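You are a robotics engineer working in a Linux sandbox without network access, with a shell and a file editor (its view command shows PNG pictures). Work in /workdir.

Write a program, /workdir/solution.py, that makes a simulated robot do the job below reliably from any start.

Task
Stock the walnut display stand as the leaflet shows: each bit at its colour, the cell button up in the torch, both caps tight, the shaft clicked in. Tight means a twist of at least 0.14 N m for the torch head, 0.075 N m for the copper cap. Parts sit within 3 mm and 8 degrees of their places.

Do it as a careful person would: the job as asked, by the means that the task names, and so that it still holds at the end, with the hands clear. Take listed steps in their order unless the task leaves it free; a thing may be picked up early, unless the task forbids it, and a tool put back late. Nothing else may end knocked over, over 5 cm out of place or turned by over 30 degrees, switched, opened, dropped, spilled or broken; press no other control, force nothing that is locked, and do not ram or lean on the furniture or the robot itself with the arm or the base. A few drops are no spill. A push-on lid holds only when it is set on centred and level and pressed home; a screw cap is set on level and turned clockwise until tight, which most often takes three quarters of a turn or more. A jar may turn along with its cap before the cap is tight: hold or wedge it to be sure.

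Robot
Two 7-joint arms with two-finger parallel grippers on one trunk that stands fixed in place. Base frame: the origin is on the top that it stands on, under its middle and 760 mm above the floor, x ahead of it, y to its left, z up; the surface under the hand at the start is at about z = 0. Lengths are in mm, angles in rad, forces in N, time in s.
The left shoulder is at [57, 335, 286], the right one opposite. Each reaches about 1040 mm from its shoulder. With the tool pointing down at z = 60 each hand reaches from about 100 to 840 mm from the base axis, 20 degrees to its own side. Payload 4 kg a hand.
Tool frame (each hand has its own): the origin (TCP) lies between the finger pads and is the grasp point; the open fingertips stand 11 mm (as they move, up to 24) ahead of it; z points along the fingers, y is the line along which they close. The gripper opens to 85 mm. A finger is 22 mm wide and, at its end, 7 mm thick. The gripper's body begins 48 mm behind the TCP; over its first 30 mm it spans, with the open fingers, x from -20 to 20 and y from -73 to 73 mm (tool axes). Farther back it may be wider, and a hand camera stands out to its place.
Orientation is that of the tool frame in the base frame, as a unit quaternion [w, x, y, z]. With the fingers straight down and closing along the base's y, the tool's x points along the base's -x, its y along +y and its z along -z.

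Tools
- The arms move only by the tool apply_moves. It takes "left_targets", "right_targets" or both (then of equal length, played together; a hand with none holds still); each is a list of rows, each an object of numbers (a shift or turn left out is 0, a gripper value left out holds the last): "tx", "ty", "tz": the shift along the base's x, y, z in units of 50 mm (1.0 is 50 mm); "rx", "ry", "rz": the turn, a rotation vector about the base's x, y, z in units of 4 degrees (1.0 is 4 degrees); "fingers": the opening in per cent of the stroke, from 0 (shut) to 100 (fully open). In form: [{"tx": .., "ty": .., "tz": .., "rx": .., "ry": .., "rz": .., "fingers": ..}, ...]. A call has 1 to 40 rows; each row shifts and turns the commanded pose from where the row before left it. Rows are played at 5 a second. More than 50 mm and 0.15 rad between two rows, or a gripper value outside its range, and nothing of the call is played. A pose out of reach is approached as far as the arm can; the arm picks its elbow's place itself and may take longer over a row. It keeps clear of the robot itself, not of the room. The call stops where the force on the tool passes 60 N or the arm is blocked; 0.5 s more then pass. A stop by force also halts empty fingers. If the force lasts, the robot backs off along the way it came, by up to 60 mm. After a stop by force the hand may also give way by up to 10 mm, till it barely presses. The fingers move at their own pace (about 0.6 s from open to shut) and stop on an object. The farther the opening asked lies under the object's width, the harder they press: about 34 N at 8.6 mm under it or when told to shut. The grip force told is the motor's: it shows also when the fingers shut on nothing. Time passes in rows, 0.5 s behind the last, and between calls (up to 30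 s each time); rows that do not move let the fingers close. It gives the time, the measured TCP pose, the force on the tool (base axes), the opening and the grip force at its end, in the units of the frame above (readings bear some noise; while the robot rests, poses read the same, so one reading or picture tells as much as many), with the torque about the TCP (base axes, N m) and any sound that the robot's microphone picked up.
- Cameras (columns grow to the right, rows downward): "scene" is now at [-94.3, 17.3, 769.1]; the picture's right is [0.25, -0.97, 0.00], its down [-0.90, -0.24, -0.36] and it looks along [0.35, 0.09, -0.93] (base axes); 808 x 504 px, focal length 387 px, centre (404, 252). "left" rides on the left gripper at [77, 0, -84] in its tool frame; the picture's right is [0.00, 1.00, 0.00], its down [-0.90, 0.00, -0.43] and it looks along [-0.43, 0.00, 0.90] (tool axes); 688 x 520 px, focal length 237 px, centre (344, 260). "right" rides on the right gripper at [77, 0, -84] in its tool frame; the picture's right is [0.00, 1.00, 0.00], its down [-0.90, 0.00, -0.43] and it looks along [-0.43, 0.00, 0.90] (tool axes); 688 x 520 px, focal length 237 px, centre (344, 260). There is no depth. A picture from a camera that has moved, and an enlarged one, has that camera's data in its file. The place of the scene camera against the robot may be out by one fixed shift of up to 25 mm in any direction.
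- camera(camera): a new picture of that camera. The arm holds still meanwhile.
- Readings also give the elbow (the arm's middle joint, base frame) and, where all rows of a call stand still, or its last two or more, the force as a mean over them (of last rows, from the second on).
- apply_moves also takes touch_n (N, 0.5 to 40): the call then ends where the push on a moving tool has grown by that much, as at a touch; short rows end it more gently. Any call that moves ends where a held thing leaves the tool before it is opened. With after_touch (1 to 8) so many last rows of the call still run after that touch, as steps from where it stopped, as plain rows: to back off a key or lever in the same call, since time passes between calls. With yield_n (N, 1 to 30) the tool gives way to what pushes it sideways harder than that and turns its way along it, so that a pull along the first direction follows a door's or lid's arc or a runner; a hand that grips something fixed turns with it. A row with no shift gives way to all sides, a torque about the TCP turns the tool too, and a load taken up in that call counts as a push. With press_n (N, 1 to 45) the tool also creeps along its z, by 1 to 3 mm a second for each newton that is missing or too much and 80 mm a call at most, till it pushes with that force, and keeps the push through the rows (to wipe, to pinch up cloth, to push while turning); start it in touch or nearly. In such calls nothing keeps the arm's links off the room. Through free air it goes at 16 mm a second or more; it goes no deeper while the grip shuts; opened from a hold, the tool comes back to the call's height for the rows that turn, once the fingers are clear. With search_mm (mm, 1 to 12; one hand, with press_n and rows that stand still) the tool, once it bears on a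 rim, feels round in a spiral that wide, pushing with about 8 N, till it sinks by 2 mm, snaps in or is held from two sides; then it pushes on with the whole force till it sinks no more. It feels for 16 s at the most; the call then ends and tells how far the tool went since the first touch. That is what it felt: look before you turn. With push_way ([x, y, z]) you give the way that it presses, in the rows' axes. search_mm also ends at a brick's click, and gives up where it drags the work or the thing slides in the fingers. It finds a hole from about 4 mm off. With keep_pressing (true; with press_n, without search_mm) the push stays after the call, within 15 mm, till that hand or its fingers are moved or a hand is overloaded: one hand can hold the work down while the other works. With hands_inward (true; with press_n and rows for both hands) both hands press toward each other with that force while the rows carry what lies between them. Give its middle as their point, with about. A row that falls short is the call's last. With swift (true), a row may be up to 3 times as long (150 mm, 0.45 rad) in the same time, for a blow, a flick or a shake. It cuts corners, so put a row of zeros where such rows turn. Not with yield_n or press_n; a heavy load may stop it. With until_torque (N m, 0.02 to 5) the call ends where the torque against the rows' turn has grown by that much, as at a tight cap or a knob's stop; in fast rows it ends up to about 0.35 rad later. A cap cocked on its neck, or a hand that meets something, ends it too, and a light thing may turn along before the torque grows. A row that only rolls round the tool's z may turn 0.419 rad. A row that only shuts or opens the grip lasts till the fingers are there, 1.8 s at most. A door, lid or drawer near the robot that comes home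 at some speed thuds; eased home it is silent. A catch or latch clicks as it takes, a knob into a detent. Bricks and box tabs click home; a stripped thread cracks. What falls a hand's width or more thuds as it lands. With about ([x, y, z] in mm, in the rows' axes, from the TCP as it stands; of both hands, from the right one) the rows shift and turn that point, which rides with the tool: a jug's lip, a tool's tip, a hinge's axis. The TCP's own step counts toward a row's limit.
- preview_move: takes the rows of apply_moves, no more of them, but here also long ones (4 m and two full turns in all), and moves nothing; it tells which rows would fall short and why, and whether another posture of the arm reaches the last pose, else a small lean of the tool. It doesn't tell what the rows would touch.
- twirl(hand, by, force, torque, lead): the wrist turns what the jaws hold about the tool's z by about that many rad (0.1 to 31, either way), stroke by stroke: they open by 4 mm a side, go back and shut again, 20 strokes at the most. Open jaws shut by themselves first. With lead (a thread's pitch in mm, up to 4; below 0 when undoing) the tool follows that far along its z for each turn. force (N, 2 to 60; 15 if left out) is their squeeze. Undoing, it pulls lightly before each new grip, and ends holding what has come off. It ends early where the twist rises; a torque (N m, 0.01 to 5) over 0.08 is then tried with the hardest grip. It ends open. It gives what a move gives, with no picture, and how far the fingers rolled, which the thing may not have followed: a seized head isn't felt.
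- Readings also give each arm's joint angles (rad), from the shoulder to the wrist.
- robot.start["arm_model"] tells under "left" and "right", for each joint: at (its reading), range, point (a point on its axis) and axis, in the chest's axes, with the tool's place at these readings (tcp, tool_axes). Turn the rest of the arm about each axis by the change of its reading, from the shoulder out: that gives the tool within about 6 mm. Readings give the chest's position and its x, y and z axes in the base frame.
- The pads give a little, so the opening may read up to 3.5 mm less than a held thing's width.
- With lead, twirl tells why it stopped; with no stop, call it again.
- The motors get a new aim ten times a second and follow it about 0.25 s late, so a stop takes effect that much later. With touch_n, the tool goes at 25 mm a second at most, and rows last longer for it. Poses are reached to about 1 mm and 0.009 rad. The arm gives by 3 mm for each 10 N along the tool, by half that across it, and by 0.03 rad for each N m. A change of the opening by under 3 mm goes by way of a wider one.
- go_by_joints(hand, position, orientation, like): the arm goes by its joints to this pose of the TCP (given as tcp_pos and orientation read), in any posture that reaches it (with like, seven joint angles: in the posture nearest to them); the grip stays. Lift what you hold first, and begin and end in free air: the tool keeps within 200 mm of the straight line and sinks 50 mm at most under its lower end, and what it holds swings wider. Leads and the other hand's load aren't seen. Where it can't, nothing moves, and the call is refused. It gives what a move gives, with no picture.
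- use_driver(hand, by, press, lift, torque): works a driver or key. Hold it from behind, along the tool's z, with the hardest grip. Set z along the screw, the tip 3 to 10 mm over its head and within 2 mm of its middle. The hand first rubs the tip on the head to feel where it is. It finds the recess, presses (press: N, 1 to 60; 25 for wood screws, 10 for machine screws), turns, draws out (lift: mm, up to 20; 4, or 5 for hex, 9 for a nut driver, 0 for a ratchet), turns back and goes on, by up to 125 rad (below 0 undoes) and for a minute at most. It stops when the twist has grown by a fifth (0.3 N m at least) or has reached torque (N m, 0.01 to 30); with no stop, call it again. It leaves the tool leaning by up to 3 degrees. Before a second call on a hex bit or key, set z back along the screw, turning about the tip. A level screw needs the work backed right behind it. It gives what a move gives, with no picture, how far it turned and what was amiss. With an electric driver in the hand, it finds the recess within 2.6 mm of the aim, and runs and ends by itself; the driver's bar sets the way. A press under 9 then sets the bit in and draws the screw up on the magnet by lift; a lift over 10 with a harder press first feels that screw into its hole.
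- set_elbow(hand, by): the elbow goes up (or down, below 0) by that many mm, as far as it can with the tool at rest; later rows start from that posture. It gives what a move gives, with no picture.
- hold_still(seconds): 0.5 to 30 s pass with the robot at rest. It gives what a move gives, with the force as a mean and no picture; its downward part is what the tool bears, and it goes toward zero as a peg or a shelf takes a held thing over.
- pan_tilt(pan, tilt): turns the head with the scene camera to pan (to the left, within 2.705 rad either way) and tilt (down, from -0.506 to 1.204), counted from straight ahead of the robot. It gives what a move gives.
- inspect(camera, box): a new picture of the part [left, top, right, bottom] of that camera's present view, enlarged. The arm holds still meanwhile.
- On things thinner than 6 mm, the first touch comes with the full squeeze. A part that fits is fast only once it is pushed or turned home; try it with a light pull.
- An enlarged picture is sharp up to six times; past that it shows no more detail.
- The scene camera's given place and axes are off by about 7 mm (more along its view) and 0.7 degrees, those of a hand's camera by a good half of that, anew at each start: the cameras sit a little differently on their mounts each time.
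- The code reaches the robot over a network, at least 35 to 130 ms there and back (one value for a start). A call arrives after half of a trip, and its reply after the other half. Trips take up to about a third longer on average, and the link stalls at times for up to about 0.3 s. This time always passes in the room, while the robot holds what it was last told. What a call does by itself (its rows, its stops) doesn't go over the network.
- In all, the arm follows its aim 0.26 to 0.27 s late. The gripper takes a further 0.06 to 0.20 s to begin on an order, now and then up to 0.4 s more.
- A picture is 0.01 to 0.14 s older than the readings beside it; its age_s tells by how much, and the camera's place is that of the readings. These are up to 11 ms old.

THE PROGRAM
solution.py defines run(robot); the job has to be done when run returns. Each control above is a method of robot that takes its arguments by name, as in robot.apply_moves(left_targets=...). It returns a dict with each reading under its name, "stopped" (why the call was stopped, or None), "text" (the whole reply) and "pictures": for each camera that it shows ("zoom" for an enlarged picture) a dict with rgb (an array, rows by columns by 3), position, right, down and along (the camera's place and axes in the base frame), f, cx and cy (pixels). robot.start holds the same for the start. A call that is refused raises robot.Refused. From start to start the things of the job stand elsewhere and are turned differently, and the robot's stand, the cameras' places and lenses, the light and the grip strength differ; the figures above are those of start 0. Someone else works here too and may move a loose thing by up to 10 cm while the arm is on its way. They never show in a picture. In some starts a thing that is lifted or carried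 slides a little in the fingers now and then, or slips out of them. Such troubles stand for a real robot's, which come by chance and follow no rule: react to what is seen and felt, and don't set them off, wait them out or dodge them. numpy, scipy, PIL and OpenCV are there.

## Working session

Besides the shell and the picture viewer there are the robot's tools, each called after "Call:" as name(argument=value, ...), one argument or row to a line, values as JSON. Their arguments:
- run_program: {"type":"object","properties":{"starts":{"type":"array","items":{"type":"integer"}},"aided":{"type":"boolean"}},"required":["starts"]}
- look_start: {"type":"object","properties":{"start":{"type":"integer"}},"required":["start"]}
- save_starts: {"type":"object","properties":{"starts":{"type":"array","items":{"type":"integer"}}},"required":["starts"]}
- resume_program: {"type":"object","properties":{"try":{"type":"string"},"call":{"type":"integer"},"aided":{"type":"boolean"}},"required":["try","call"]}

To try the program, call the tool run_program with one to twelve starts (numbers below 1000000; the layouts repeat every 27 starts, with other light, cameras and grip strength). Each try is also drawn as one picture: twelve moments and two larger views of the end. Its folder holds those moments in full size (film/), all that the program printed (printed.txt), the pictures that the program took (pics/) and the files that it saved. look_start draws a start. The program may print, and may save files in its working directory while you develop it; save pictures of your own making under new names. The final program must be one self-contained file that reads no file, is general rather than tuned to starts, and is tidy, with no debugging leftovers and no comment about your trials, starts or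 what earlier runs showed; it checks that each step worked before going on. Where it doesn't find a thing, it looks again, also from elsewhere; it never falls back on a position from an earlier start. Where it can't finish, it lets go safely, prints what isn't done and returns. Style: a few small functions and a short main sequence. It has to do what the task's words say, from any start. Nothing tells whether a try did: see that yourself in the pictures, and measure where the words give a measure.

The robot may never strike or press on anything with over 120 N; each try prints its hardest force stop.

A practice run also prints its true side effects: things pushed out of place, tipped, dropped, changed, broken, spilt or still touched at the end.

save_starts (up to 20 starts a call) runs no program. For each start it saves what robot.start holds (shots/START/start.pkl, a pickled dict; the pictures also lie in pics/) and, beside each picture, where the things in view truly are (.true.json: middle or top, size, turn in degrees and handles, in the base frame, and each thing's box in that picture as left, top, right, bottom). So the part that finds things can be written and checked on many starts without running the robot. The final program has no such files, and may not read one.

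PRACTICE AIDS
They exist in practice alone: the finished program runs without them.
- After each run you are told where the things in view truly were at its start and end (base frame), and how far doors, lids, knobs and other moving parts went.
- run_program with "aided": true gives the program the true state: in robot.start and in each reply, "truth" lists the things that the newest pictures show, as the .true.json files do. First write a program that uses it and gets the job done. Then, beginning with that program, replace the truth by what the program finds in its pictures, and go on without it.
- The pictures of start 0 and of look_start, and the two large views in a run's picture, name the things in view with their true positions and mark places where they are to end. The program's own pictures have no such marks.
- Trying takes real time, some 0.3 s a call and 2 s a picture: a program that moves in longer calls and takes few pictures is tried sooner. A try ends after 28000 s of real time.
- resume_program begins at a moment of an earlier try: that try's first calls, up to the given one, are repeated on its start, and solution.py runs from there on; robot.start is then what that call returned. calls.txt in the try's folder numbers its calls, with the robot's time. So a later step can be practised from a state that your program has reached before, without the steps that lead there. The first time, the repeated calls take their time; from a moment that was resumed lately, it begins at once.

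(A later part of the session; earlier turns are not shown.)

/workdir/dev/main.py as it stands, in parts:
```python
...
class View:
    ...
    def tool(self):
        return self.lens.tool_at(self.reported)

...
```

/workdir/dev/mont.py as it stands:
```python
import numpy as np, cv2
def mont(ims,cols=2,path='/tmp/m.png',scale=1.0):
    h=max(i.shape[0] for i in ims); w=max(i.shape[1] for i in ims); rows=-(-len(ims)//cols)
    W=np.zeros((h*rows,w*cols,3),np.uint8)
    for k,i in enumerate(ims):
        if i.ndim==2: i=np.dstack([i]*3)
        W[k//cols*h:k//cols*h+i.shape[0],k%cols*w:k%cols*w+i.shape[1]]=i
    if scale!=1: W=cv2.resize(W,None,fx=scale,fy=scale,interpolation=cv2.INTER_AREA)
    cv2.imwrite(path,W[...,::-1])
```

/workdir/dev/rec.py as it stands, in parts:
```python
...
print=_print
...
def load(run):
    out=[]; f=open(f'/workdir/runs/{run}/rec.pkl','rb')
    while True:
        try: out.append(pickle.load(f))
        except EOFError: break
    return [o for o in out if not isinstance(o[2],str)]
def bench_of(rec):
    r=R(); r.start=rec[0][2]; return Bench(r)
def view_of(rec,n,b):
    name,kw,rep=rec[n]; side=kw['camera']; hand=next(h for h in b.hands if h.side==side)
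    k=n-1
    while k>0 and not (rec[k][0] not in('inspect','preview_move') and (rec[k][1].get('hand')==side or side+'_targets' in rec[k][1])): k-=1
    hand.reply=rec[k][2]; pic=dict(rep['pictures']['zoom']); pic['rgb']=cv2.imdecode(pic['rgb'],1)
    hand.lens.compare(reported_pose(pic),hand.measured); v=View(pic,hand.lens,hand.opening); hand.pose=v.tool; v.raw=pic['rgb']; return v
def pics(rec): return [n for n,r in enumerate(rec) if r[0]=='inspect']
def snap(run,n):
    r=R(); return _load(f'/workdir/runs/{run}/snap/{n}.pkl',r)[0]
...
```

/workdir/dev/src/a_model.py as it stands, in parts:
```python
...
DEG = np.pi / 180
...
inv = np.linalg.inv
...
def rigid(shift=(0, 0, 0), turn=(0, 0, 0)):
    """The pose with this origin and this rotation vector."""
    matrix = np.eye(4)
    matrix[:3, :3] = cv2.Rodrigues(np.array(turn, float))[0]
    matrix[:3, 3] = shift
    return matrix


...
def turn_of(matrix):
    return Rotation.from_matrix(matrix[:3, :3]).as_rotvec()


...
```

```bash
cd /workdir && cat > dev/lg <<'E'
#!/bin/bash
# lg run from to
awk -v a=${2:-0} -v b=${3:-9999} '{n=substr($0,2,4)+0} substr($0,1,1)!="[" || (n>=a && n<=b)' /workdir/runs/$1/log.txt | grep -v '^ \|^Traceback\|^$' | sed -E 's/ [0-9.]+s$//; s/stopped in row/@/; s/ \((left|right) hand\)//; s/ apply / /; s/ +/ /g; s/, /,/g' | cut -c1-${W:-250}
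E
chmod +x dev/lg; dev/lg 014_start0 36 232 | grep -v go_by
```

```text
[ 36 88.7] fit_loose cell [0.69 0.72] (478.5,-236.3,0.0 y6.4 t0.0)
[ 36 88.7] search cell None (478.5,-236.3,0.0 y6.4 t0.0)
[ 36 88.7] ===== torch barrel
[ 36 88.7] best_plan torch barrel right pick(329.3,-155.0,62.0 y30.0 t0.0) put(281.5,117.4,67.0 y27.1 t0.0) span 24.0
[ 37 97.8] l 1 [341.4,191.3,431.4] F [0.1,0.0,0.6] o 85.0 j7 2.7 
[ 39 109.1] l 27 [290.9,520.3,328.9] F [0.0,0.2,-0.5] o 85.0 j7 1.0 
[ 42 113.3] r 15 [329.1,-155.6,132.5] F [0.0,0.2,0.2] o 53.3 j7 2.3 
[ 43 113.3] slide beige tray 0.67 (273.1,-205.1,0.0 y-90.0 t0.0)
[ 43 113.3] support ['torch barrel'] 0.59
[ 44 115.2] r 3 [328.4,-153.9,104.9] F [-0.2,0.2,-0.2] o 33.1 j7 2.2 
[ 45 117.6] r 9 {'touch_n': 4} [328.6,-154.6,61.7] F [-0.7,0.4,0.2] o 33.1 j7 2.1 
[ 46 118.7] r 1 [328.6,-154.5,61.8] F [0.4,-0.9,0.5] o 24.0 j7 2.1 
[ 47 120.1] r 4 [328.2,-155.1,82.3] F [0.0,0.0,-0.1] o 24.0 j7 2.2 
[ 48 124.8] r 20 [281.2,117.3,111.4] F [-0.4,-0.6,0.7] o 24.0 j7 1.9 
[ 49 124.8] slide stand 0.65 (248.2,16.8,0.0 y-92.7 t0.0)
[ 50 126.3] r 3 [280.6,117.5,94.1] F [0.2,-0.4,0.4] o 24.0 j7 1.9 
[ 51 129.5] r 12 {'touch_n': 6} [280.9,118.0,66.8] F [-0.1,-0.4,0.2] o 24.0 j7 1.8 @ 12: TOUCH
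[ 51 129.5] insert torch barrel True off [-0.16 0.68 -0.2 ] depth 22
[ 52 130.6] r 1 [280.7,117.6,66.7] F [-0.1,-0.2,-0.7] o 33.2 j7 1.8 
[ 53 132.3] r 5 [280.4,117.2,137.5] F [0.0,0.2,0.0] o 33.2 j7 1.9 
[ 54 132.3] support ['torch barrel'] 0.39
[ 54 132.3] ===== driver handle
[ 54 132.3] best_plan driver handle left pick(316.3,299.6,60.2 y40.0 t15.0) put(281.9,63.3,65.2 y-32.7 t15.0) span 21.0
[ 55 140.0] r 31 [290.2,-521.0,328.6] F [-0.1,0.6,-0.8] o 33.2 j7 1.2 
[ 58 145.4] l 22 [316.9,301.3,128.4] F [1.0,0.7,-0.2] o 50.6 j7 1.6 
[ 59 145.4] slide grey tray 0.52 (260.1,255.2,0.0 y-80.1 t0.0)
[ 59 145.4] support ['driver handle'] 0.51
[ 60 147.0] l 2 [316.9,298.4,114.1] F [0.0,0.3,-0.4] o 30.3 j7 1.6 
[ 61 149.9] l 11 {'touch_n': 4} [316.9,298.2,59.6] F [-0.7,0.6,-0.2] o 30.3 j7 1.5 
[ 62 151.1] l 1 [316.7,298.4,59.3] F [0.0,-0.4,0.9] o 20.6 j7 1.5 
[ 63 152.6] l 4 [317.2,298.7,80.2] F [-0.5,0.3,-1.0] o 20.6 j7 1.5 
[ 64 154.1] l 4 [317.5,298.4,205.2] F [0.3,0.4,-0.7] o 20.6 j7 1.7 
[ 66 161.1] l 19 [281.7,63.1,109.7] F [-0.3,-0.5,0.4] o 20.6 j7 2.2 
[ 67 161.1] slide stand 0.67 (248.5,16.6,0.0 y-92.9 t0.0)
[ 68 162.6] l 3 [282.0,63.5,92.5] F [0.0,0.2,0.4] o 20.6 j7 2.2 
[ 69 165.8] l 12 {'touch_n': 6} [282.1,63.2,64.5] F [-0.3,-1.0,0.6] o 20.6 j7 2.2 @ 12: TOUCH
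[ 69 165.8] insert driver handle True off [-0.17 0.24 -0.67] depth 22
[ 70 167.1] l 1 [282.1,63.2,64.5] F [0.0,0.1,0.2] o 30.2 j7 2.2 
[ 71 168.7] l 5 [282.9,63.5,134.9] F [0.5,0.0,-0.4] o 30.2 j7 2.3 
[ 72 168.7] support ['driver handle'] 0.44
[ 72 168.7] ===== copper capsule
[ 72 168.7] best_plan copper capsule left pick(247.5,-289.9,53.3 y48.9 t0.0) put(276.5,15.1,63.3 y87.1 t0.0) span 17.0
[ 75 174.2] l 20 [246.5,-290.4,125.0] F [0.4,0.2,0.4] o 45.8 j7 0.8 
[ 76 174.2] refit copper capsule 0.54 (247.2,-290.1,0.0 y-12.6 t0.0)
[ 76 174.2] support ['copper capsule'] 0.54
[ 77 176.5] l 5 [246.3,-289.1,79.5] F [-0.7,1.5,-0.3] o 26.1 j7 0.8 
[ 78 178.3] l 6 {'touch_n': 4} [247.1,-289.2,51.8] F [-0.3,0.4,0.0] o 26.1 j7 0.8 
[ 79 179.6] l 1 [246.3,-289.4,51.9] F [-0.6,-0.1,0.1] o 16.8 j7 0.8 
[ 80 181.1] l 4 [247.2,-289.9,72.1] F [0.4,0.9,-0.5] o 16.8 j7 0.8 
[ 81 186.0] l 21 [276.5,17.2,106.7] F [-0.6,0.0,-0.1] o 16.8 j7 0.3 
[ 82 186.0] slide stand 0.70 (248.4,16.9,0.0 y-92.9 t0.0)
[ 83 187.6] l 3 [276.3,14.5,90.6] F [-1.1,-0.8,-0.5] o 16.8 j7 0.3 
[ 84 189.4] l 12 {'touch_n': 6} [276.1,14.8,81.7] F [-0.1,1.2,0.3] o 16.8 j7 0.3 @ 6: TOUCH
[ 85 190.7] l 3 {'press_n': 10} [276.0,15.0,74.8] F [0.2,0.8,-0.4] o 16.8 j7 0.3 
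[ 86 191.6] l 1 [276.0,15.1,76.7] F [0.1,-0.2,0.3] o 16.8 j7 0.3 
[ 87 200.9] l 3 {'press_n': 10,'search_mm': 3} [275.0,15.6,61.4] F [0.1,1.0,0.1] o 16.8 j7 0.3 the left tool went since the first touch: [-1.2,0.5,0.2] | @ 3: it sank and bears again,or is held from two sides
[ 87 200.9] insert copper capsule True off [-1.4 0.08 -1.89] depth 22
[ 88 202.2] l 1 [275.0,15.6,61.3] F [-0.1,0.5,-0.9] o 26.3 j7 0.3 
[ 89 203.8] l 5 [274.7,14.8,131.9] F [0.0,-0.2,-0.4] o 26.3 j7 0.3 
[ 90 203.8] support ['copper capsule'] 0.47
[ 90 203.8] ===== cell
[ 90 203.8] best_plan cell right pick(483.2,-240.1,73.3 y-38.6 t15.0) put(287.5,118.7,109.3 y12.1 t15.0) span 18.0
[ 91 210.2] l 23 [289.6,521.0,329.4] F [0.6,0.5,0.1] o 26.3 j7 1.2 
[ 94 211.4] r 1 [289.8,-521.2,368.1] F [-0.4,0.2,-0.3] o 33.2 j7 1.2 
[ 96 221.9] r 26 [483.0,-240.0,143.3] F [-0.3,-0.7,-0.6] o 47.3 j7 1.6 
[ 97 221.9] refit cell 0.71 (477.9,-236.2,0.0 y6.4 t0.0)
[ 97 221.9] support ['cell'] 0.71
[ 98 223.8] r 5 [483.6,-239.2,94.8] F [0.3,-0.4,0.3] o 27.1 j7 1.6 
[ 99 225.5] r 5 {'touch_n': 4} [482.5,-240.2,72.4] F [-0.4,-1.0,0.1] o 27.1 j7 1.6 
[100 226.6] r 1 [482.5,-240.2,72.6] F [-0.4,0.4,0.7] o 17.9 j7 1.6 
[101 228.1] r 4 [482.2,-240.1,92.1] F [-0.4,0.4,0.0] o 17.9 j7 1.6 
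[102 230.4] r 7 [480.8,-239.5,338.9] F [-0.4,0.6,-0.2] o 17.9 j7 1.7 
[104 238.7] r 23 [288.1,118.0,177.2] F [-1.1,0.4,-0.6] o 17.9 j7 2.0 
[105 238.7] slide stand 0.64 (248.5,16.8,0.0 y-92.7 t0.0)
[105 238.7] refit torch barrel 0.50 (281.6,118.0,10.0 y-93.3 t0.0)
[106 240.2] r 3 [287.9,119.3,158.1] F [0.0,-0.1,-0.4] o 17.9 j7 2.0 
[107 245.1] r 21 {'touch_n': 6} [288.2,119.8,106.1] F [-1.1,0.1,-1.1] o 17.9 j7 2.0 
[107 245.1] insert cell True off [ 0.67 0.6 -3.18] depth 45
[108 246.2] r 1 [287.8,119.8,106.0] F [-0.8,-0.1,0.1] o 26.9 j7 2.0 
[109 248.0] r 5 [287.3,120.2,176.9] F [-0.2,0.7,-1.0] o 26.9 j7 2.0 
[110 248.0] support ['cell'] 0.00
[110 248.0] ===== copper cap
[110 248.0] best_plan copper cap right pick(269.1,-201.8,48.2 y-90.0 t15.0) put(278.1,20.6,87.4 y-107.7 t15.0) span 20.0
[113 254.6] r 22 [269.2,-200.9,125.9] F [-0.5,0.5,0.4] o 48.7 j7 0.5 
[114 254.6] slide beige tray 0.61 (273.0,-205.1,0.0 y-90.1 t0.0)
[114 254.6] support ['copper cap'] 0.46
[115 256.9] r 6 [269.6,-201.2,69.4] F [0.2,0.8,-0.2] o 28.7 j7 0.3 
[116 258.7] r 5 {'touch_n': 4} [270.0,-202.2,48.5] F [-0.8,0.7,0.0] o 28.7 j7 0.3 
[117 259.8] r 1 [270.0,-202.1,48.6] F [-0.2,-0.8,0.2] o 20.0 j7 0.3 
[118 261.2] r 4 [269.2,-201.6,68.9] F [-0.1,0.3,-0.1] o 20.0 j7 0.3 
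[119 265.7] r 19 [278.6,20.0,112.3] F [0.4,-0.4,0.2] o 20.0 j7 0.0 
[120 265.7] slide stand 0.66 (248.5,16.9,0.0 y-93.0 t0.0)
[120 265.7] refit copper capsule 0.39 (276.5,15.5,10.0 y28.3 t0.0)
[121 267.3] r 3 [277.5,20.0,94.6] F [0.6,1.2,-0.1] o 20.0 j7 0.0 
[122 269.0] r 5 {'touch_n': 6} [277.7,21.1,90.8] F [-0.7,1.0,0.0] o 20.0 j7 0.0 @ 5: TOUCH
[123 269.9] r 1 [277.5,21.2,92.6] F [-0.7,0.3,-0.4] o 20.0 j7 0.0 
[124 287.1] r 3 {'press_n': 10,'search_mm': 3} [279.1,19.8,85.3] F [-2.3,1.8,5.2] o 20.0 j7 0.0 the right tool went since the first touch: [0.9,-1.9,-5.0]
[124 287.1] insert copper cap True off [ 1.05 -0.75 -2.11] depth 2.8
[125 289.1] r 1 [279.0,19.8,85.2] F [-0.1,0.0,0.3] o 29.8 j7 0.0 
[126 290.8] r 5 [280.4,17.4,152.8] F [0.2,-0.1,-0.1] o 29.8 j7 0.1 
[127 290.8] support ['copper cap'] 0.28
[128 295.4] r 16 [275.8,15.5,157.5] F [0.5,-0.3,0.1] o 33.4 j7 1.0 
[129 296.7] r 3 [276.4,15.0,104.6] F [0.8,0.9,-0.8] o 33.4 j7 0.9 
[130 298.1] r 4 {'touch_n': 4} [276.4,15.4,87.1] F [0.2,0.3,-0.7] o 33.4 j7 0.9 
[131 362.2] r twirl 0 {'by': 24,'torque': 0.12} [276.0,15.5,83.1] F [-0.1,0.3,-0.4] o 29.9 j7 -3.0 fingers rolled: 17.628 | strokes: 6
[132 385.3] r twirl 0 {'by': 24,'torque': 0.12} [275.9,15.4,83.1] F [-0.5,0.0,-0.5] o 30.9 j7 -1.8 fingers rolled: 1.344 | strokes: 3 | stopped: the twist at the wrist rose to the torque asked for
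[133 386.7] r 1 [275.9,15.3,83.0] F [-0.4,-0.2,0.8] o 32.9 j7 -1.8 
[134 388.4] r 5 [275.4,15.5,153.6] F [0.2,-0.1,-0.6] o 32.9 j7 -1.9 
[135 388.4] support ['copper cap'] 0.33
[135 388.4] ===== torch head
[135 388.4] best_plan torch head right pick(276.6,-157.0,51.6 y-150.1 t15.0) put(285.2,120.6,109.6 y-138.6 t15.0) span 30.0
[138 391.4] r 1 [275.6,16.3,193.4] F [0.4,-0.7,-0.4] o 32.9 j7 -1.9 
[140 400.3] r 21 [276.8,-157.6,125.8] F [0.9,0.6,1.0] o 58.9 j7 -0.9 
[141 400.3] slide beige tray 0.62 (273.3,-205.0,0.0 y-90.0 t0.0)
[141 400.3] support ['torch head'] 0.50
[142 402.4] r 5 [276.6,-156.5,79.3] F [0.0,-0.8,-0.4] o 38.9 j7 -1.0 
[143 404.3] r 6 {'touch_n': 4} [276.6,-157.0,52.7] F [0.8,-0.7,-0.1] o 38.9 j7 -1.0 
[144 405.3] r 1 [276.7,-157.1,52.8] F [0.7,0.0,0.1] o 29.6 j7 -1.0 
[145 406.8] r 4 [276.5,-156.9,72.1] F [-0.3,0.0,-0.9] o 29.6 j7 -1.0 
[146 408.1] r 3 [276.9,-156.4,182.9] F [0.3,-0.3,-0.7] o 29.6 j7 -0.8 
[148 414.2] r 17 [285.9,120.2,136.5] F [0.4,0.5,0.6] o 29.6 j7 -0.7 
[149 414.2] slide stand 0.68 (248.1,16.6,0.0 y-93.0 t0.0)
[149 414.2] refit torch barrel 0.58 (281.3,117.7,10.0 y-93.3 t0.0)
[150 415.8] r 3 [284.0,119.5,117.7] F [0.4,0.5,-0.5] o 29.6 j7 -0.7 
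[151 417.3] r 5 {'touch_n': 6} [283.5,121.0,114.8] F [-0.2,-0.1,1.1] o 29.6 j7 -0.7 @ 4: TOUCH
[152 418.2] r 1 [283.5,120.8,116.8] F [0.4,-0.4,-0.6] o 29.6 j7 -0.7 
[153 435.5] r 3 {'press_n': 10,'search_mm': 3} [285.4,120.6,112.0] F [-0.7,0.3,6.5] o 29.6 j7 -0.6 the right tool went since the first touch: [1.3,-0.8,-2.7]
[153 435.5] insert torch head False off [1.02 0.18 2.36] depth 4
[154 436.5] r 2 [284.9,119.2,126.5] F [0.6,2.6,-2.3] o 29.6 j7 -0.7 
[155 439.4] r 11 [285.3,118.7,133.8] F [-0.3,-0.7,3.3] o 29.6 j7 -0.7 
[156 439.4] slide stand 0.64 (248.0,16.7,0.0 y-93.0 t0.0)
[156 439.4] refit torch barrel 0.52 (282.7,115.4,10.0 y-92.1 t0.0)
[157 441.0] r 3 [286.4,121.7,132.3] F [-1.4,-0.5,24.6] o 30.1 j7 -0.6 
[158 442.8] r 11 {'touch_n': 6} [284.2,118.6,110.9] F [0.0,2.7,-0.6] o 29.5 j7 -0.6 @ 6: TOUCH
[158 442.8] insert torch head True off [-1.49 0.41 1.26] depth 4
[159 444.4] r 1 [285.0,117.4,110.5] F [0.2,0.2,0.3] o 39.5 j7 -0.6 
[160 446.1] r 5 [284.2,115.2,180.9] F [0.4,0.0,0.0] o 39.5 j7 -0.6 
[161 446.1] support ['torch head'] 0.19
[162 451.6] r 21 [283.6,117.6,179.0] F [1.0,-0.1,-0.3] o 43.4 j7 0.8 
[163 452.7] r 2 [283.9,118.4,138.2] F [-0.2,-0.7,0.0] o 43.4 j7 0.7 
[164 454.6] r 6 {'touch_n': 4} [283.5,117.8,107.8] F [0.4,0.4,0.2] o 43.4 j7 0.7 
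[165 519.8] r twirl 0 {'by': 24,'torque': 0.21} [281.6,117.2,104.2] F [0.3,-0.5,1.4] o 44.6 j7 -3.1 fingers rolled: 17.453 | strokes: 6
[166 543.9] r twirl 0 {'by': 24,'torque': 0.21} [282.0,116.9,103.7] F [0.1,-1.0,-0.4] o 44.6 j7 -1.7 fingers rolled: 1.239 | strokes: 3 | stopped: the twist at the wrist rose to the torque asked for
[167 545.2] r 1 [282.0,116.9,103.7] F [-0.2,-0.1,0.3] o 43.1 j7 -1.7 
[168 546.9] r 5 [281.9,117.2,175.1] F [0.0,-0.6,-0.2] o 43.1 j7 -1.8 
[169 546.9] support ['torch head'] 0.21
[169 546.9] ===== extension shaft
[169 546.9] best_plan extension shaft left pick(324.4,236.0,67.4 y39.9 t0.0) put(278.6,65.2,135.9 y27.0 t0.0) span 12.0
[170 549.0] r 1 [281.4,117.4,214.4] F [-0.2,0.7,0.2] o 43.1 j7 -1.8 
[172 558.0] r 25 [290.5,-520.7,330.1] F [-0.6,-1.0,-0.2] o 43.1 j7 1.2 
[175 559.1] l 1 [289.6,520.3,370.8] F [0.0,0.7,0.7] o 26.3 j7 1.2 
[177 570.2] l 22 [325.3,236.1,137.4] F [-0.3,0.0,0.6] o 42.1 j7 1.4 
[178 570.2] slide grey tray 0.55 (260.1,255.1,0.0 y-80.2 t0.0)
[178 570.2] support ['extension shaft'] 0.48
[179 572.3] l 4 [323.5,235.5,97.2] F [-0.2,1.2,0.7] o 21.7 j7 1.2 
[180 574.2] l 6 {'touch_n': 4} [323.9,235.1,66.9] F [0.1,-0.3,1.0] o 21.7 j7 1.1 
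[181 575.4] l 1 [323.9,235.2,67.2] F [0.0,0.4,0.5] o 11.9 j7 1.1 
[182 576.9] l 4 [324.5,235.2,87.7] F [0.7,-0.8,0.2] o 11.9 j7 1.2 
[183 581.0] l 17 [277.5,64.4,171.1] F [-0.1,0.4,-1.3] o 11.9 j7 1.2 
[184 581.0] slide stand 0.71 (248.2,17.0,0.0 y-92.8 t0.0)
[184 581.0] refit driver handle 0.64 (279.9,65.6,10.0 y-153.2 t0.0)
[185 582.6] l 3 [279.7,66.4,154.8] F [-0.1,-0.1,-0.6] o 11.9 j7 1.1 
[186 584.3] l 9 {'touch_n': 6} [280.6,65.6,149.2] F [0.1,0.7,0.3] o 11.9 j7 1.1 @ 5: TOUCH
[187 585.2] l 1 [280.6,66.0,151.6] F [1.0,0.5,-0.6] o 11.9 j7 1.1 
[188 602.5] l 3 {'press_n': 22,'search_mm': 3} [279.3,64.8,148.6] F [-0.5,-1.2,4.8] o 11.9 j7 1.1 the left tool went since the first touch: [-1.7,-0.6,-0.4]
[188 602.5] insert extension shaft False off [-0.58 -0.85 12.68] depth 13.5
[189 603.8] l 3 [279.6,66.4,174.9] F [1.3,0.0,-0.8] o 11.9 j7 1.2 
[190 606.4] l 10 [279.5,66.9,168.2] F [-0.3,-0.1,-0.3] o 11.9 j7 1.2 
[191 606.4] slide stand 0.70 (248.1,16.8,0.0 y-92.8 t0.0)
[191 606.4] refit driver handle 0.62 (278.6,65.4,10.0 y-153.0 t0.0)
[192 608.0] l 3 [279.0,64.9,154.6] F [-0.4,0.1,-0.2] o 11.9 j7 1.1 
[193 609.6] l 9 {'touch_n': 6} [279.2,64.4,148.8] F [0.0,0.1,0.7] o 11.9 j7 1.1 @ 5: TOUCH
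[194 610.5] l 1 [279.0,65.0,151.1] F [0.1,0.1,-0.5] o 11.9 j7 1.1 
[195 627.8] l 3 {'press_n': 22,'search_mm': 3} [276.4,64.1,147.9] F [-0.5,-0.4,6.6] o 11.5 j7 1.1 the left tool went since the first touch: [-2.8,0.0,-0.9]
[195 627.8] insert extension shaft False off [-2.19 -1.32 11.98] depth 13.5
[196 629.1] l 3 [276.3,64.6,174.2] F [0.1,0.5,-0.4] o 11.5 j7 1.2 
[197 631.7] l 10 [278.6,66.4,168.8] F [-0.4,0.7,0.1] o 11.5 j7 1.2 
[198 631.7] slide stand 0.72 (248.2,16.7,0.0 y-92.9 t0.0)
[198 631.7] refit driver handle 0.64 (278.7,65.4,10.0 y-151.9 t0.0)
[199 633.3] l 3 [278.1,66.2,155.4] F [-0.6,-0.6,0.4] o 11.5 j7 1.1 
[200 635.0] l 9 {'touch_n': 6} [279.5,64.8,148.5] F [0.5,0.3,0.6] o 11.5 j7 1.1 @ 5: TOUCH
[201 635.9] l 1 [278.8,64.9,149.6] F [0.4,0.4,-0.7] o 11.5 j7 1.1 
[202 653.1] l 3 {'press_n': 22,'search_mm': 3} [279.0,62.6,147.5] F [0.5,0.4,7.5] o 11.5 j7 1.1 the left tool went since the first touch: [-0.6,-1.9,-0.6]
[202 653.1] insert extension shaft False off [ 0.33 -2.81 11.58] depth 13.5
[203 654.4] l 3 [277.5,62.7,173.7] F [0.2,0.5,-0.8] o 11.5 j7 1.2 
[204 658.5] l 17 [323.7,236.2,101.3] F [-0.2,0.6,-0.8] o 11.5 j7 1.3 
[205 658.5] slide grey tray 0.53 (260.0,255.0,0.0 y-80.2 t0.0)
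[206 660.2] l 3 [323.9,236.0,85.7] F [0.0,-0.6,-0.7] o 11.5 j7 1.3 
[207 661.7] l 9 {'touch_n': 6} [324.4,235.9,80.1] F [0.0,0.3,1.2] o 11.5 j7 1.3 @ 4: TOUCH
[208 662.5] l 1 [324.5,235.7,82.1] F [0.2,-0.3,-1.0] o 11.5 j7 1.3 
[209 679.8] l 3 {'press_n': 22,'search_mm': 3} [324.5,235.3,72.7] F [-0.5,-0.9,6.6] o 11.5 j7 1.2 the left tool went since the first touch: [0.0,-0.4,-7.1]
[209 679.8] insert extension shaft False off [ 0.3 -0.29 5.28] depth 14.0
[210 681.0] l 3 [324.6,235.7,99.5] F [0.4,-0.7,-1.1] o 11.5 j7 1.3 
[211 684.3] l 13 [323.1,235.6,101.1] F [-0.3,-0.5,-0.1] o 11.5 j7 1.3 
[212 684.3] slide grey tray 0.54 (261.4,255.8,0.0 y-80.2 t0.0)
[213 686.0] l 3 [325.7,236.9,86.1] F [0.3,1.1,-1.3] o 11.5 j7 1.3 
[214 688.2] l 9 {'touch_n': 6} [325.9,236.3,72.9] F [0.7,-0.8,0.6] o 11.5 j7 1.3 @ 8: TOUCH
[215 689.5] l 3 {'press_n': 22} [325.5,235.2,66.5] F [-3.9,-3.8,9.2] o 11.5 j7 1.2 
[215 689.5] insert extension shaft True off [-0.08 -1.26 -0.92] depth 14.0
[216 691.6] l 1 [325.4,235.2,66.5] F [-0.6,0.1,0.6] o 20.9 j7 1.2 
[217 693.2] l 5 [325.7,237.1,133.2] F [-0.6,-0.4,-0.3] o 20.9 j7 1.5 
[217 693.2] PRINT extension shaft: the extension shaft does not go in
[217 693.2] best_plan extension shaft left pick(329.8,236.1,69.4 y-5.2 t15.0) put(282.7,64.2,137.9 y-16.9 t15.0) span 12.0
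[220 697.5] l 14 [330.1,237.7,136.5] F [-0.6,0.2,0.6] o 40.7 j7 2.2 
[221 697.5] slide grey tray 0.52 (263.7,256.1,0.0 y-79.7 t0.0)
[221 697.5] support ['extension shaft'] 0.20
[222 699.5] l 4 [332.6,238.1,99.5] F [0.9,0.4,0.3] o 21.0 j7 2.1 
[223 701.3] l 6 {'touch_n': 4} [332.9,236.0,69.3] F [-0.1,0.0,0.2] o 20.4 j7 2.1 
[224 702.8] l 1 [333.0,236.1,69.1] F [0.0,-0.1,0.9] o 0.0 j7 2.1 
[225 704.0] l 1 [333.0,236.1,69.1] F [-0.3,-0.4,0.3] o 24.7 j7 2.1 
[226 705.7] l 5 [333.0,236.8,136.5] F [-0.6,0.1,-0.3] o 24.7 j7 2.2 
[226 705.7] PRINT extension shaft: the fingers missed the extension shaft
[226 705.7] best_plan extension shaft left pick(331.9,239.2,69.4 y25.3 t15.0) put(282.8,66.4,137.9 y13.1 t15.0) span 12.0
[229 707.5] l 1 [332.5,238.5,177.1] F [0.1,-0.4,-0.3] o 24.7 j7 2.2 
[231 712.7] l 12 [331.8,239.5,139.6] F [-0.5,0.0,0.9] o 40.8 j7 2.3 
[232 712.7] slide grey tray 0.49 (263.7,256.6,0.0 y-79.8 t0.0)
[232 712.7] support ['extension shaft'] 0.16
<run_path>.Mishap: the fingers missed the extension shaft
During handling of the above exception,another exception occurred:
RuntimeError: too many mishaps
```

```bash
cd /workdir/dev; cat > a.py <<'E'
exec(open('rec.py').read())
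rec=load('014_start0'); b=snap('014_start0',169); ims=[]
for n in(178,184,191,198,205,212,221,120,127,149,156,161):
    ims.append(view_of(rec,n,b).raw)
mont(ims,4,scale=.65)
E
python3 a.py
```

```text
(no output)
```

View /tmp/m.png

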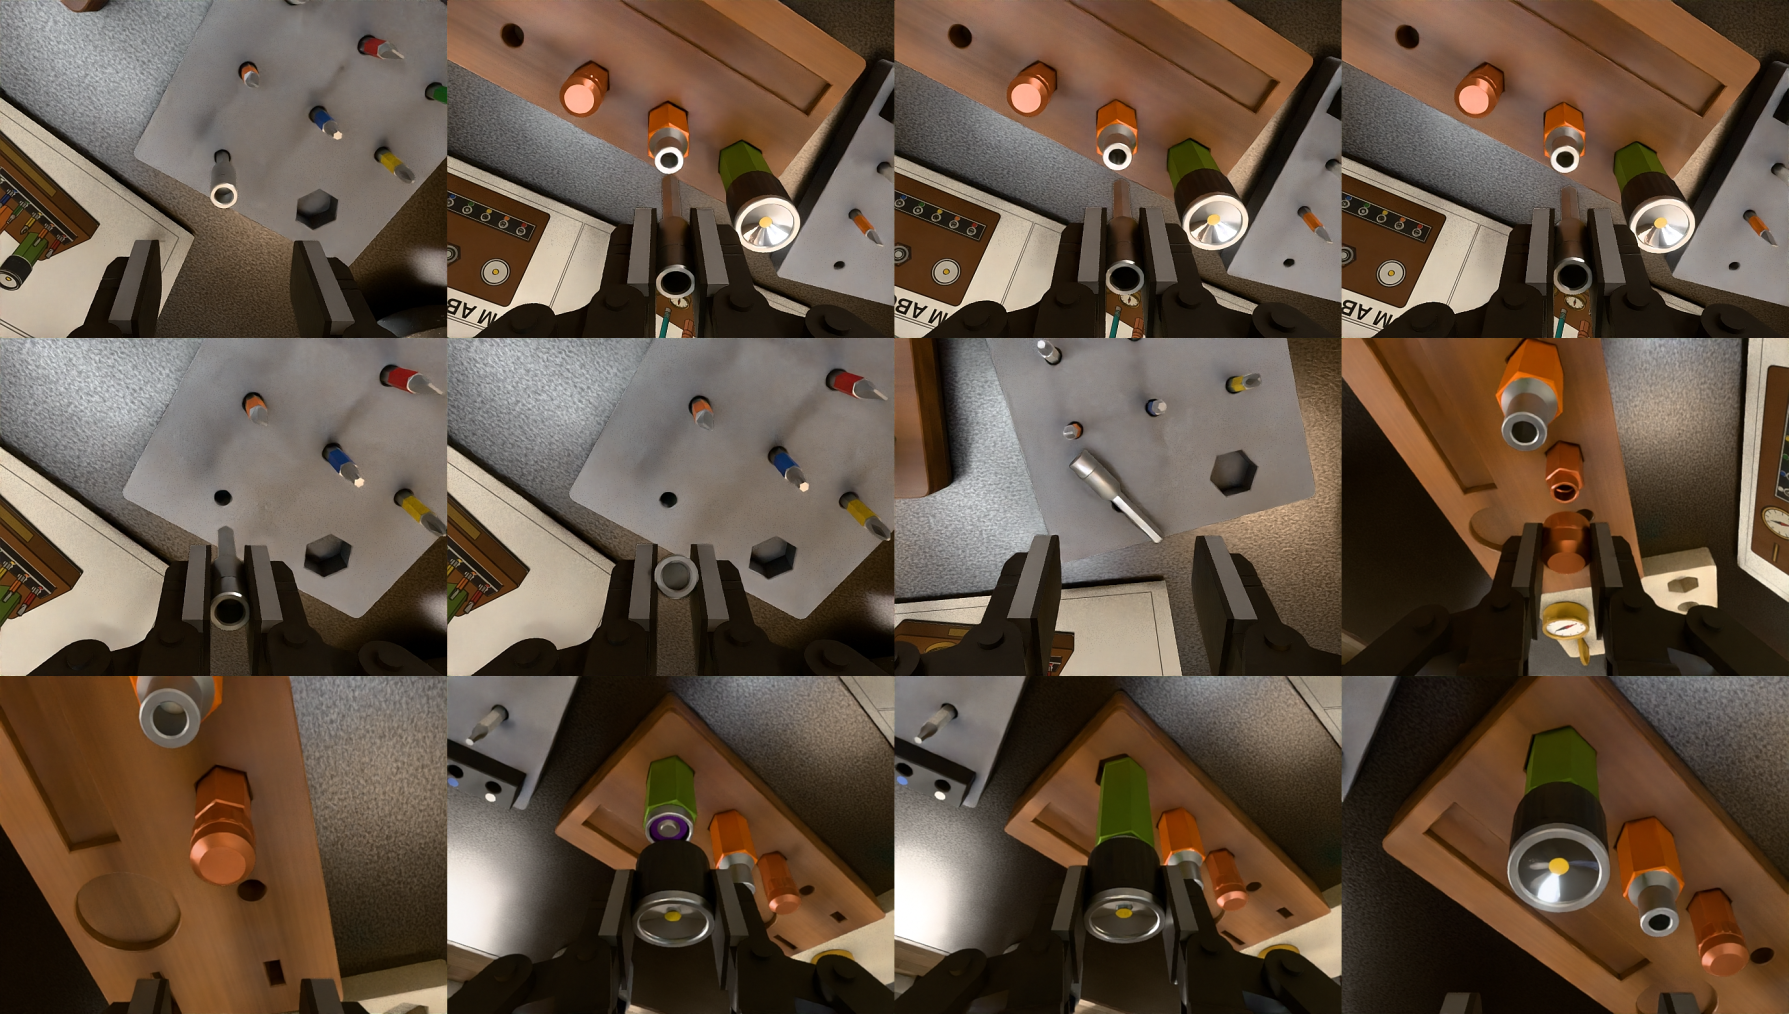

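```bash
cd /workdir/dev; cat > a.py <<'E'
exec(open('rec.py').read())
def P_(rep,side):
    w,*xyz=rep[side+'_orientation']; return rigid(rep[side+'_tcp_pos'],Rotation.from_quat([*xyz,w]).as_rotvec())
rec=load(sys.argv[1]); b=bench_of(rec); V={n:view_of(rec,n,b) for n in pics(rec)}; cmd={'left':None,'right':None}
for n,(name,kw,rep) in enumerate(rec[:int(sys.argv[2])]):
    side=kw.get('hand') or kw.get('camera') or('left' if 'left_targets' in kw else 'right'); c=cmd[side]
    if name=='go_by_joints': w,*xyz=kw['orientation']; cmd[side]=rigid(kw['position'],Rotation.from_quat([*xyz,w]).as_rotvec()); print(n,side,'gbj')
    elif name=='inspect' and c is not None: print(n,side,'   PIC',(V[n].tool-c)[:3,3],turn_of(V[n].tool@inv(c))/DEG)
    elif name=='apply_moves':
        if rep['stopped'] or c is None or 'press_n' in kw: cmd[side]=None; continue
        for r in kw[side+'_targets']:
            c=c.copy(); c[:3,:3]=rigid(turn=np.array([r.get(k,0) for k in('rx','ry','rz')])*4*DEG)[:3,:3]@c[:3,:3]; c[:3,3]+=np.array([r.get(k,0) for k in('tx','ty','tz')])*50
        cmd[side]=c; T=P_(rep,side); print(n,side,len(kw[side+'_targets']),(T-c)[:3,3],turn_of(T@inv(c))/DEG)
E
python3 a.py 014_start0 186 | grep -v "^[0-9]* [a-z]* 1 "
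```

```text
2 right gbj
4 left gbj
5 right    PIC [ 0.06  0.17 -0.33] [ 0.19  0.09 -0.07]
6 left    PIC [ 0.55 -0.14  0.02] [-0.07  0.06 -0.  ]
7 left 27 [-1.04  0.77 -0.44] [ 0.   -0.29 -0.01]
9 right 17 [ 0.36  0.29 -0.37] [-0.15  0.03 -0.04]
10 right    PIC [ 0.14  0.21 -0.49] [-0.18  0.12 -0.04]
12 right 23 [-0.51  0.26  0.35] [0.03 0.04 0.14]
13 right    PIC [-0.6   0.19  0.29] [ 0.12 -0.06  0.13]
15 right 22 [ 0.21  0.11 -0.3 ] [ 0.04  0.11 -0.03]
16 right    PIC [ 0.23  0.33 -0.46] [-0.05 -0.07 -0.06]
17 right 22 [ 0.12  0.71 -0.06] [-0.08 -0.1   0.08]
19 left 29 [-0.2   0.42 -0.94] [ 0.11 -0.21 -0.03]
20 left    PIC [-0.5   0.57 -0.9 ] [ 0.25 -0.17 -0.04]
23 left gbj
24 left 23 [-0.77  0.94 -0.4 ] [-0.26  0.22 -0.02]
25 left    PIC [-1.1   0.94 -0.55] [-0.27  0.05  0.03]
27 left 23 [-0.45  1.06 -0.76] [-0.16  0.09  0.16]
28 left    PIC [-0.41  1.17 -0.83] [-0.14 -0.08  0.15]
29 left 35 [ 0.99  1.51 -0.34] [-0.08  0.03  0.14]
31 right gbj
32 right 27 [-0.7  0.5  0.7] [-0.11  0.11 -0.23]
33 right    PIC [-0.91  0.7   0.62] [-0.09  0.2  -0.2 ]
34 left    PIC [ 1.25  1.5  -0.41] [-0.16  0.03  0.12]
35 right    PIC [-0.82  0.61  0.61] [-0.08  0.21 -0.2 ]
36 right    PIC [-0.82  0.59  0.61] [-0.08  0.21 -0.21]
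38 left gbj
39 left 27 [ 0.9  0.3 -1.1] [-0.14 -0.08 -0.02]
42 right 15 [-0.9  -0.08  1.13] [-0.25 -0.03  0.06]
43 right    PIC [-0.86 -0.15  0.81] [-0.28  0.05 -0.04]
44 right 3 [-1.42  0.98  0.4 ] [0.16 0.14 0.22]
45 right 9 [-1.22  0.28  0.55] [0.16 0.14 0.22]
47 right 4 [-1.62 -0.22  1.15] [0.16 0.14 0.08]
48 right 20 [-1.11 -0.3   1.25] [-0.03 -0.02 -0.07]
49 right    PIC [-1.11 -0.06  1.22] [-0.12  0.04 -0.01]
50 right 3 [-1.48  0.06  1.36] [ 0.03 -0.08 -0.2 ]
58 left 22 [ 0.55  1.69 -1.77] [-0.2   0.33 -0.22]
59 left    PIC [ 0.56  1.71 -1.74] [-0.18  0.28 -0.23]
60 left 2 [ 0.79  0.5  -1.31] [-0.14  0.15  0.1 ]
61 left 11 [ 0.79  0.3  -2.33] [-0.14  0.15  0.1 ]
63 left 4 [ 1.09  0.8  -1.73] [-0.14  0.15  0.1 ]
64 left 4 [ 1.39  0.5  -2.44] [-0.07 -0.06  0.11]
65 left gbj
66 left 19 [-0.17 -0.16  0.53] [-0.05 -0.26  0.06]
67 left    PIC [-0.11 -0.27  0.59] [ 0.04 -0.19  0.01]
68 left 3 [-0.36  0.24  0.91] [-0.16 -0.02  0.11]
95 right gbj
96 right 26 [-0.24  0.12  0.02] [-0.17 -0.09 -0.04]
97 right    PIC [-0.3   0.12  0.07] [-0.13 -0.08 -0.05]
98 right 5 [ 0.75  0.91 -0.49] [ 0.14  0.03 -0.15]
99 right 5 [-0.35 -0.09 -0.82] [ 0.11 -0.08 -0.15]
101 right 4 [-0.65  0.01 -1.12] [ 0.11 -0.08 -0.15]
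102 right 7 [-2.05  0.61  0.4 ] [ 0.11 -0.08 -0.15]
103 right gbj
104 right 23 [ 0.55 -0.67  0.92] [-0.18  0.12 -0.14]
105 right    PIC [ 0.54 -0.65  1.  ] [-0.18  0.12 -0.19]
106 right 3 [ 0.98 -0.61 -0.18] [-0.35  0.2   0.1 ]
107 right 21 [ 1.28 -0.11  0.32] [-0.35  0.09 -0.01]
109 right 5 [0.38 0.29 1.12] [-0.11 -0.   -0.04]
110 right    PIC [ 0.7  -0.23  0.49] [-0.21  0.14 -0.05]
113 right 22 [0.87 0.64 0.22] [ 0.02 -0.02  0.03]
114 right    PIC [ 0.84  0.5  -0.07] [0.12 0.01 0.07]
115 right 6 [1.45 1.02 0.61] [-0.07  0.01 -0.21]
116 right 5 [1.85 0.02 0.22] [-0.07  0.01 -0.21]
118 right 4 [1.05 0.62 0.62] [-0.07  0.01 -0.21]
119 right 19 [ 1.41 -0.08  0.02] [ 0.09  0.13 -0.06]
120 right    PIC [ 1.31 -0.07 -0.05] [ 0.12  0.06 -0.06]
121 right 3 [ 0.79 -0.64 -0.67] [-0.13  0.04  0.21]
139 right gbj
140 right 21 [ 0.17 -0.61  0.16] [0.11 0.03 0.22]
141 right    PIC [ 0.35 -0.62 -0.04] [ 0.14 -0.11  0.19]
142 right 5 [ 0.05 -0.24 -0.57] [0.14 0.21 0.09]
143 right 6 [ 0.05 -0.74  0.98] [0.14 0.21 0.09]
145 right 4 [-0.05 -0.64  0.38] [0.17 0.1  0.09]
146 right 3 [ 0.35 -0.14  0.16] [0.17 0.1  0.09]
147 right gbj
148 right 17 [ 0.74 -0.36  0.86] [-0.16  0.04 -0.25]
149 right    PIC [ 0.67 -0.56  0.26] [-0.08 -0.06 -0.26]
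150 right 3 [ 0.29 -1.49 -0.69] [-0.28 -0.01 -0.2 ]
171 right gbj
172 right 25 [ 0.5 -0.7  0.1] [-0.06  0.22  0.27]
176 left gbj
177 left 22 [ 0.93  0.13 -0.02] [-0.11 -0.04  0.07]
178 left    PIC [ 0.81  0.29 -0.26] [-0.18 -0.02  0.05]
179 left 4 [-0.02  0.08 -0.23] [-0.02  0.19  0.18]
180 left 6 [ 0.38 -0.32 -0.8 ] [0.13 0.13 0.18]
182 left 4 [ 0.98 -0.22 -0.  ] [0.13 0.13 0.18]
183 left 17 [-0.25 -0.5  -0.6 ] [-0.02 -0.14 -0.01]
184 left    PIC [ 0.04 -0.15 -0.58] [-0.02  0.03  0.01]
185 left 3 [-0.16  0.59 -0.22] [ 0.22 -0.02  0.16]
```

```bash
cd /workdir; ls dev dev/src runs; wc -l dev/src/*; cat dev/build.sh
```

```text
dev:
a.py
ba0.py
ba1.py
base0.py
build.sh
cal0.pkl
cal0.py
fitmodel.py
hook.py
lg
main.py
mont.py
rec.py
src
t1.py
t1b.py
t2.py
t3.py
t4.py
t5.py
tools.py
truth.pkl

dev/src:
a_model.py
b_vision.py
c_motion.py
d_plan.py
e_job.py

runs:
003_start0
004_start0
005_start0
006_start0
007_start0
008_start0
009_start0
009_start1
009_start16
009_start2
009_start21
009_start22
009_start3
009_start5
009_start6
010_start21
010_start22
010_start24
010_start3
010_start6
010_start8
011_start0
012_start0
013_start0
014_start0
  348 dev/src/a_model.py
  362 dev/src/b_vision.py
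  179 dev/src/c_motion.py
  131 dev/src/d_plan.py
  354 dev/src/e_job.py
 1374 total
#!/bin/bash
# usage: build.sh [clean | python dict]
cd /workdir/dev; cat src/[a-z]_*.py > main.py
if [ "$1" = clean ]; then cp main.py ../solution.py; else (cat main.py; sed "s|^#CFG|_CFG = ${1:-{\}}|" hook.py) > ../solution.py; fi
python3 -m py_compile ../solution.py && wc -l main.py
```

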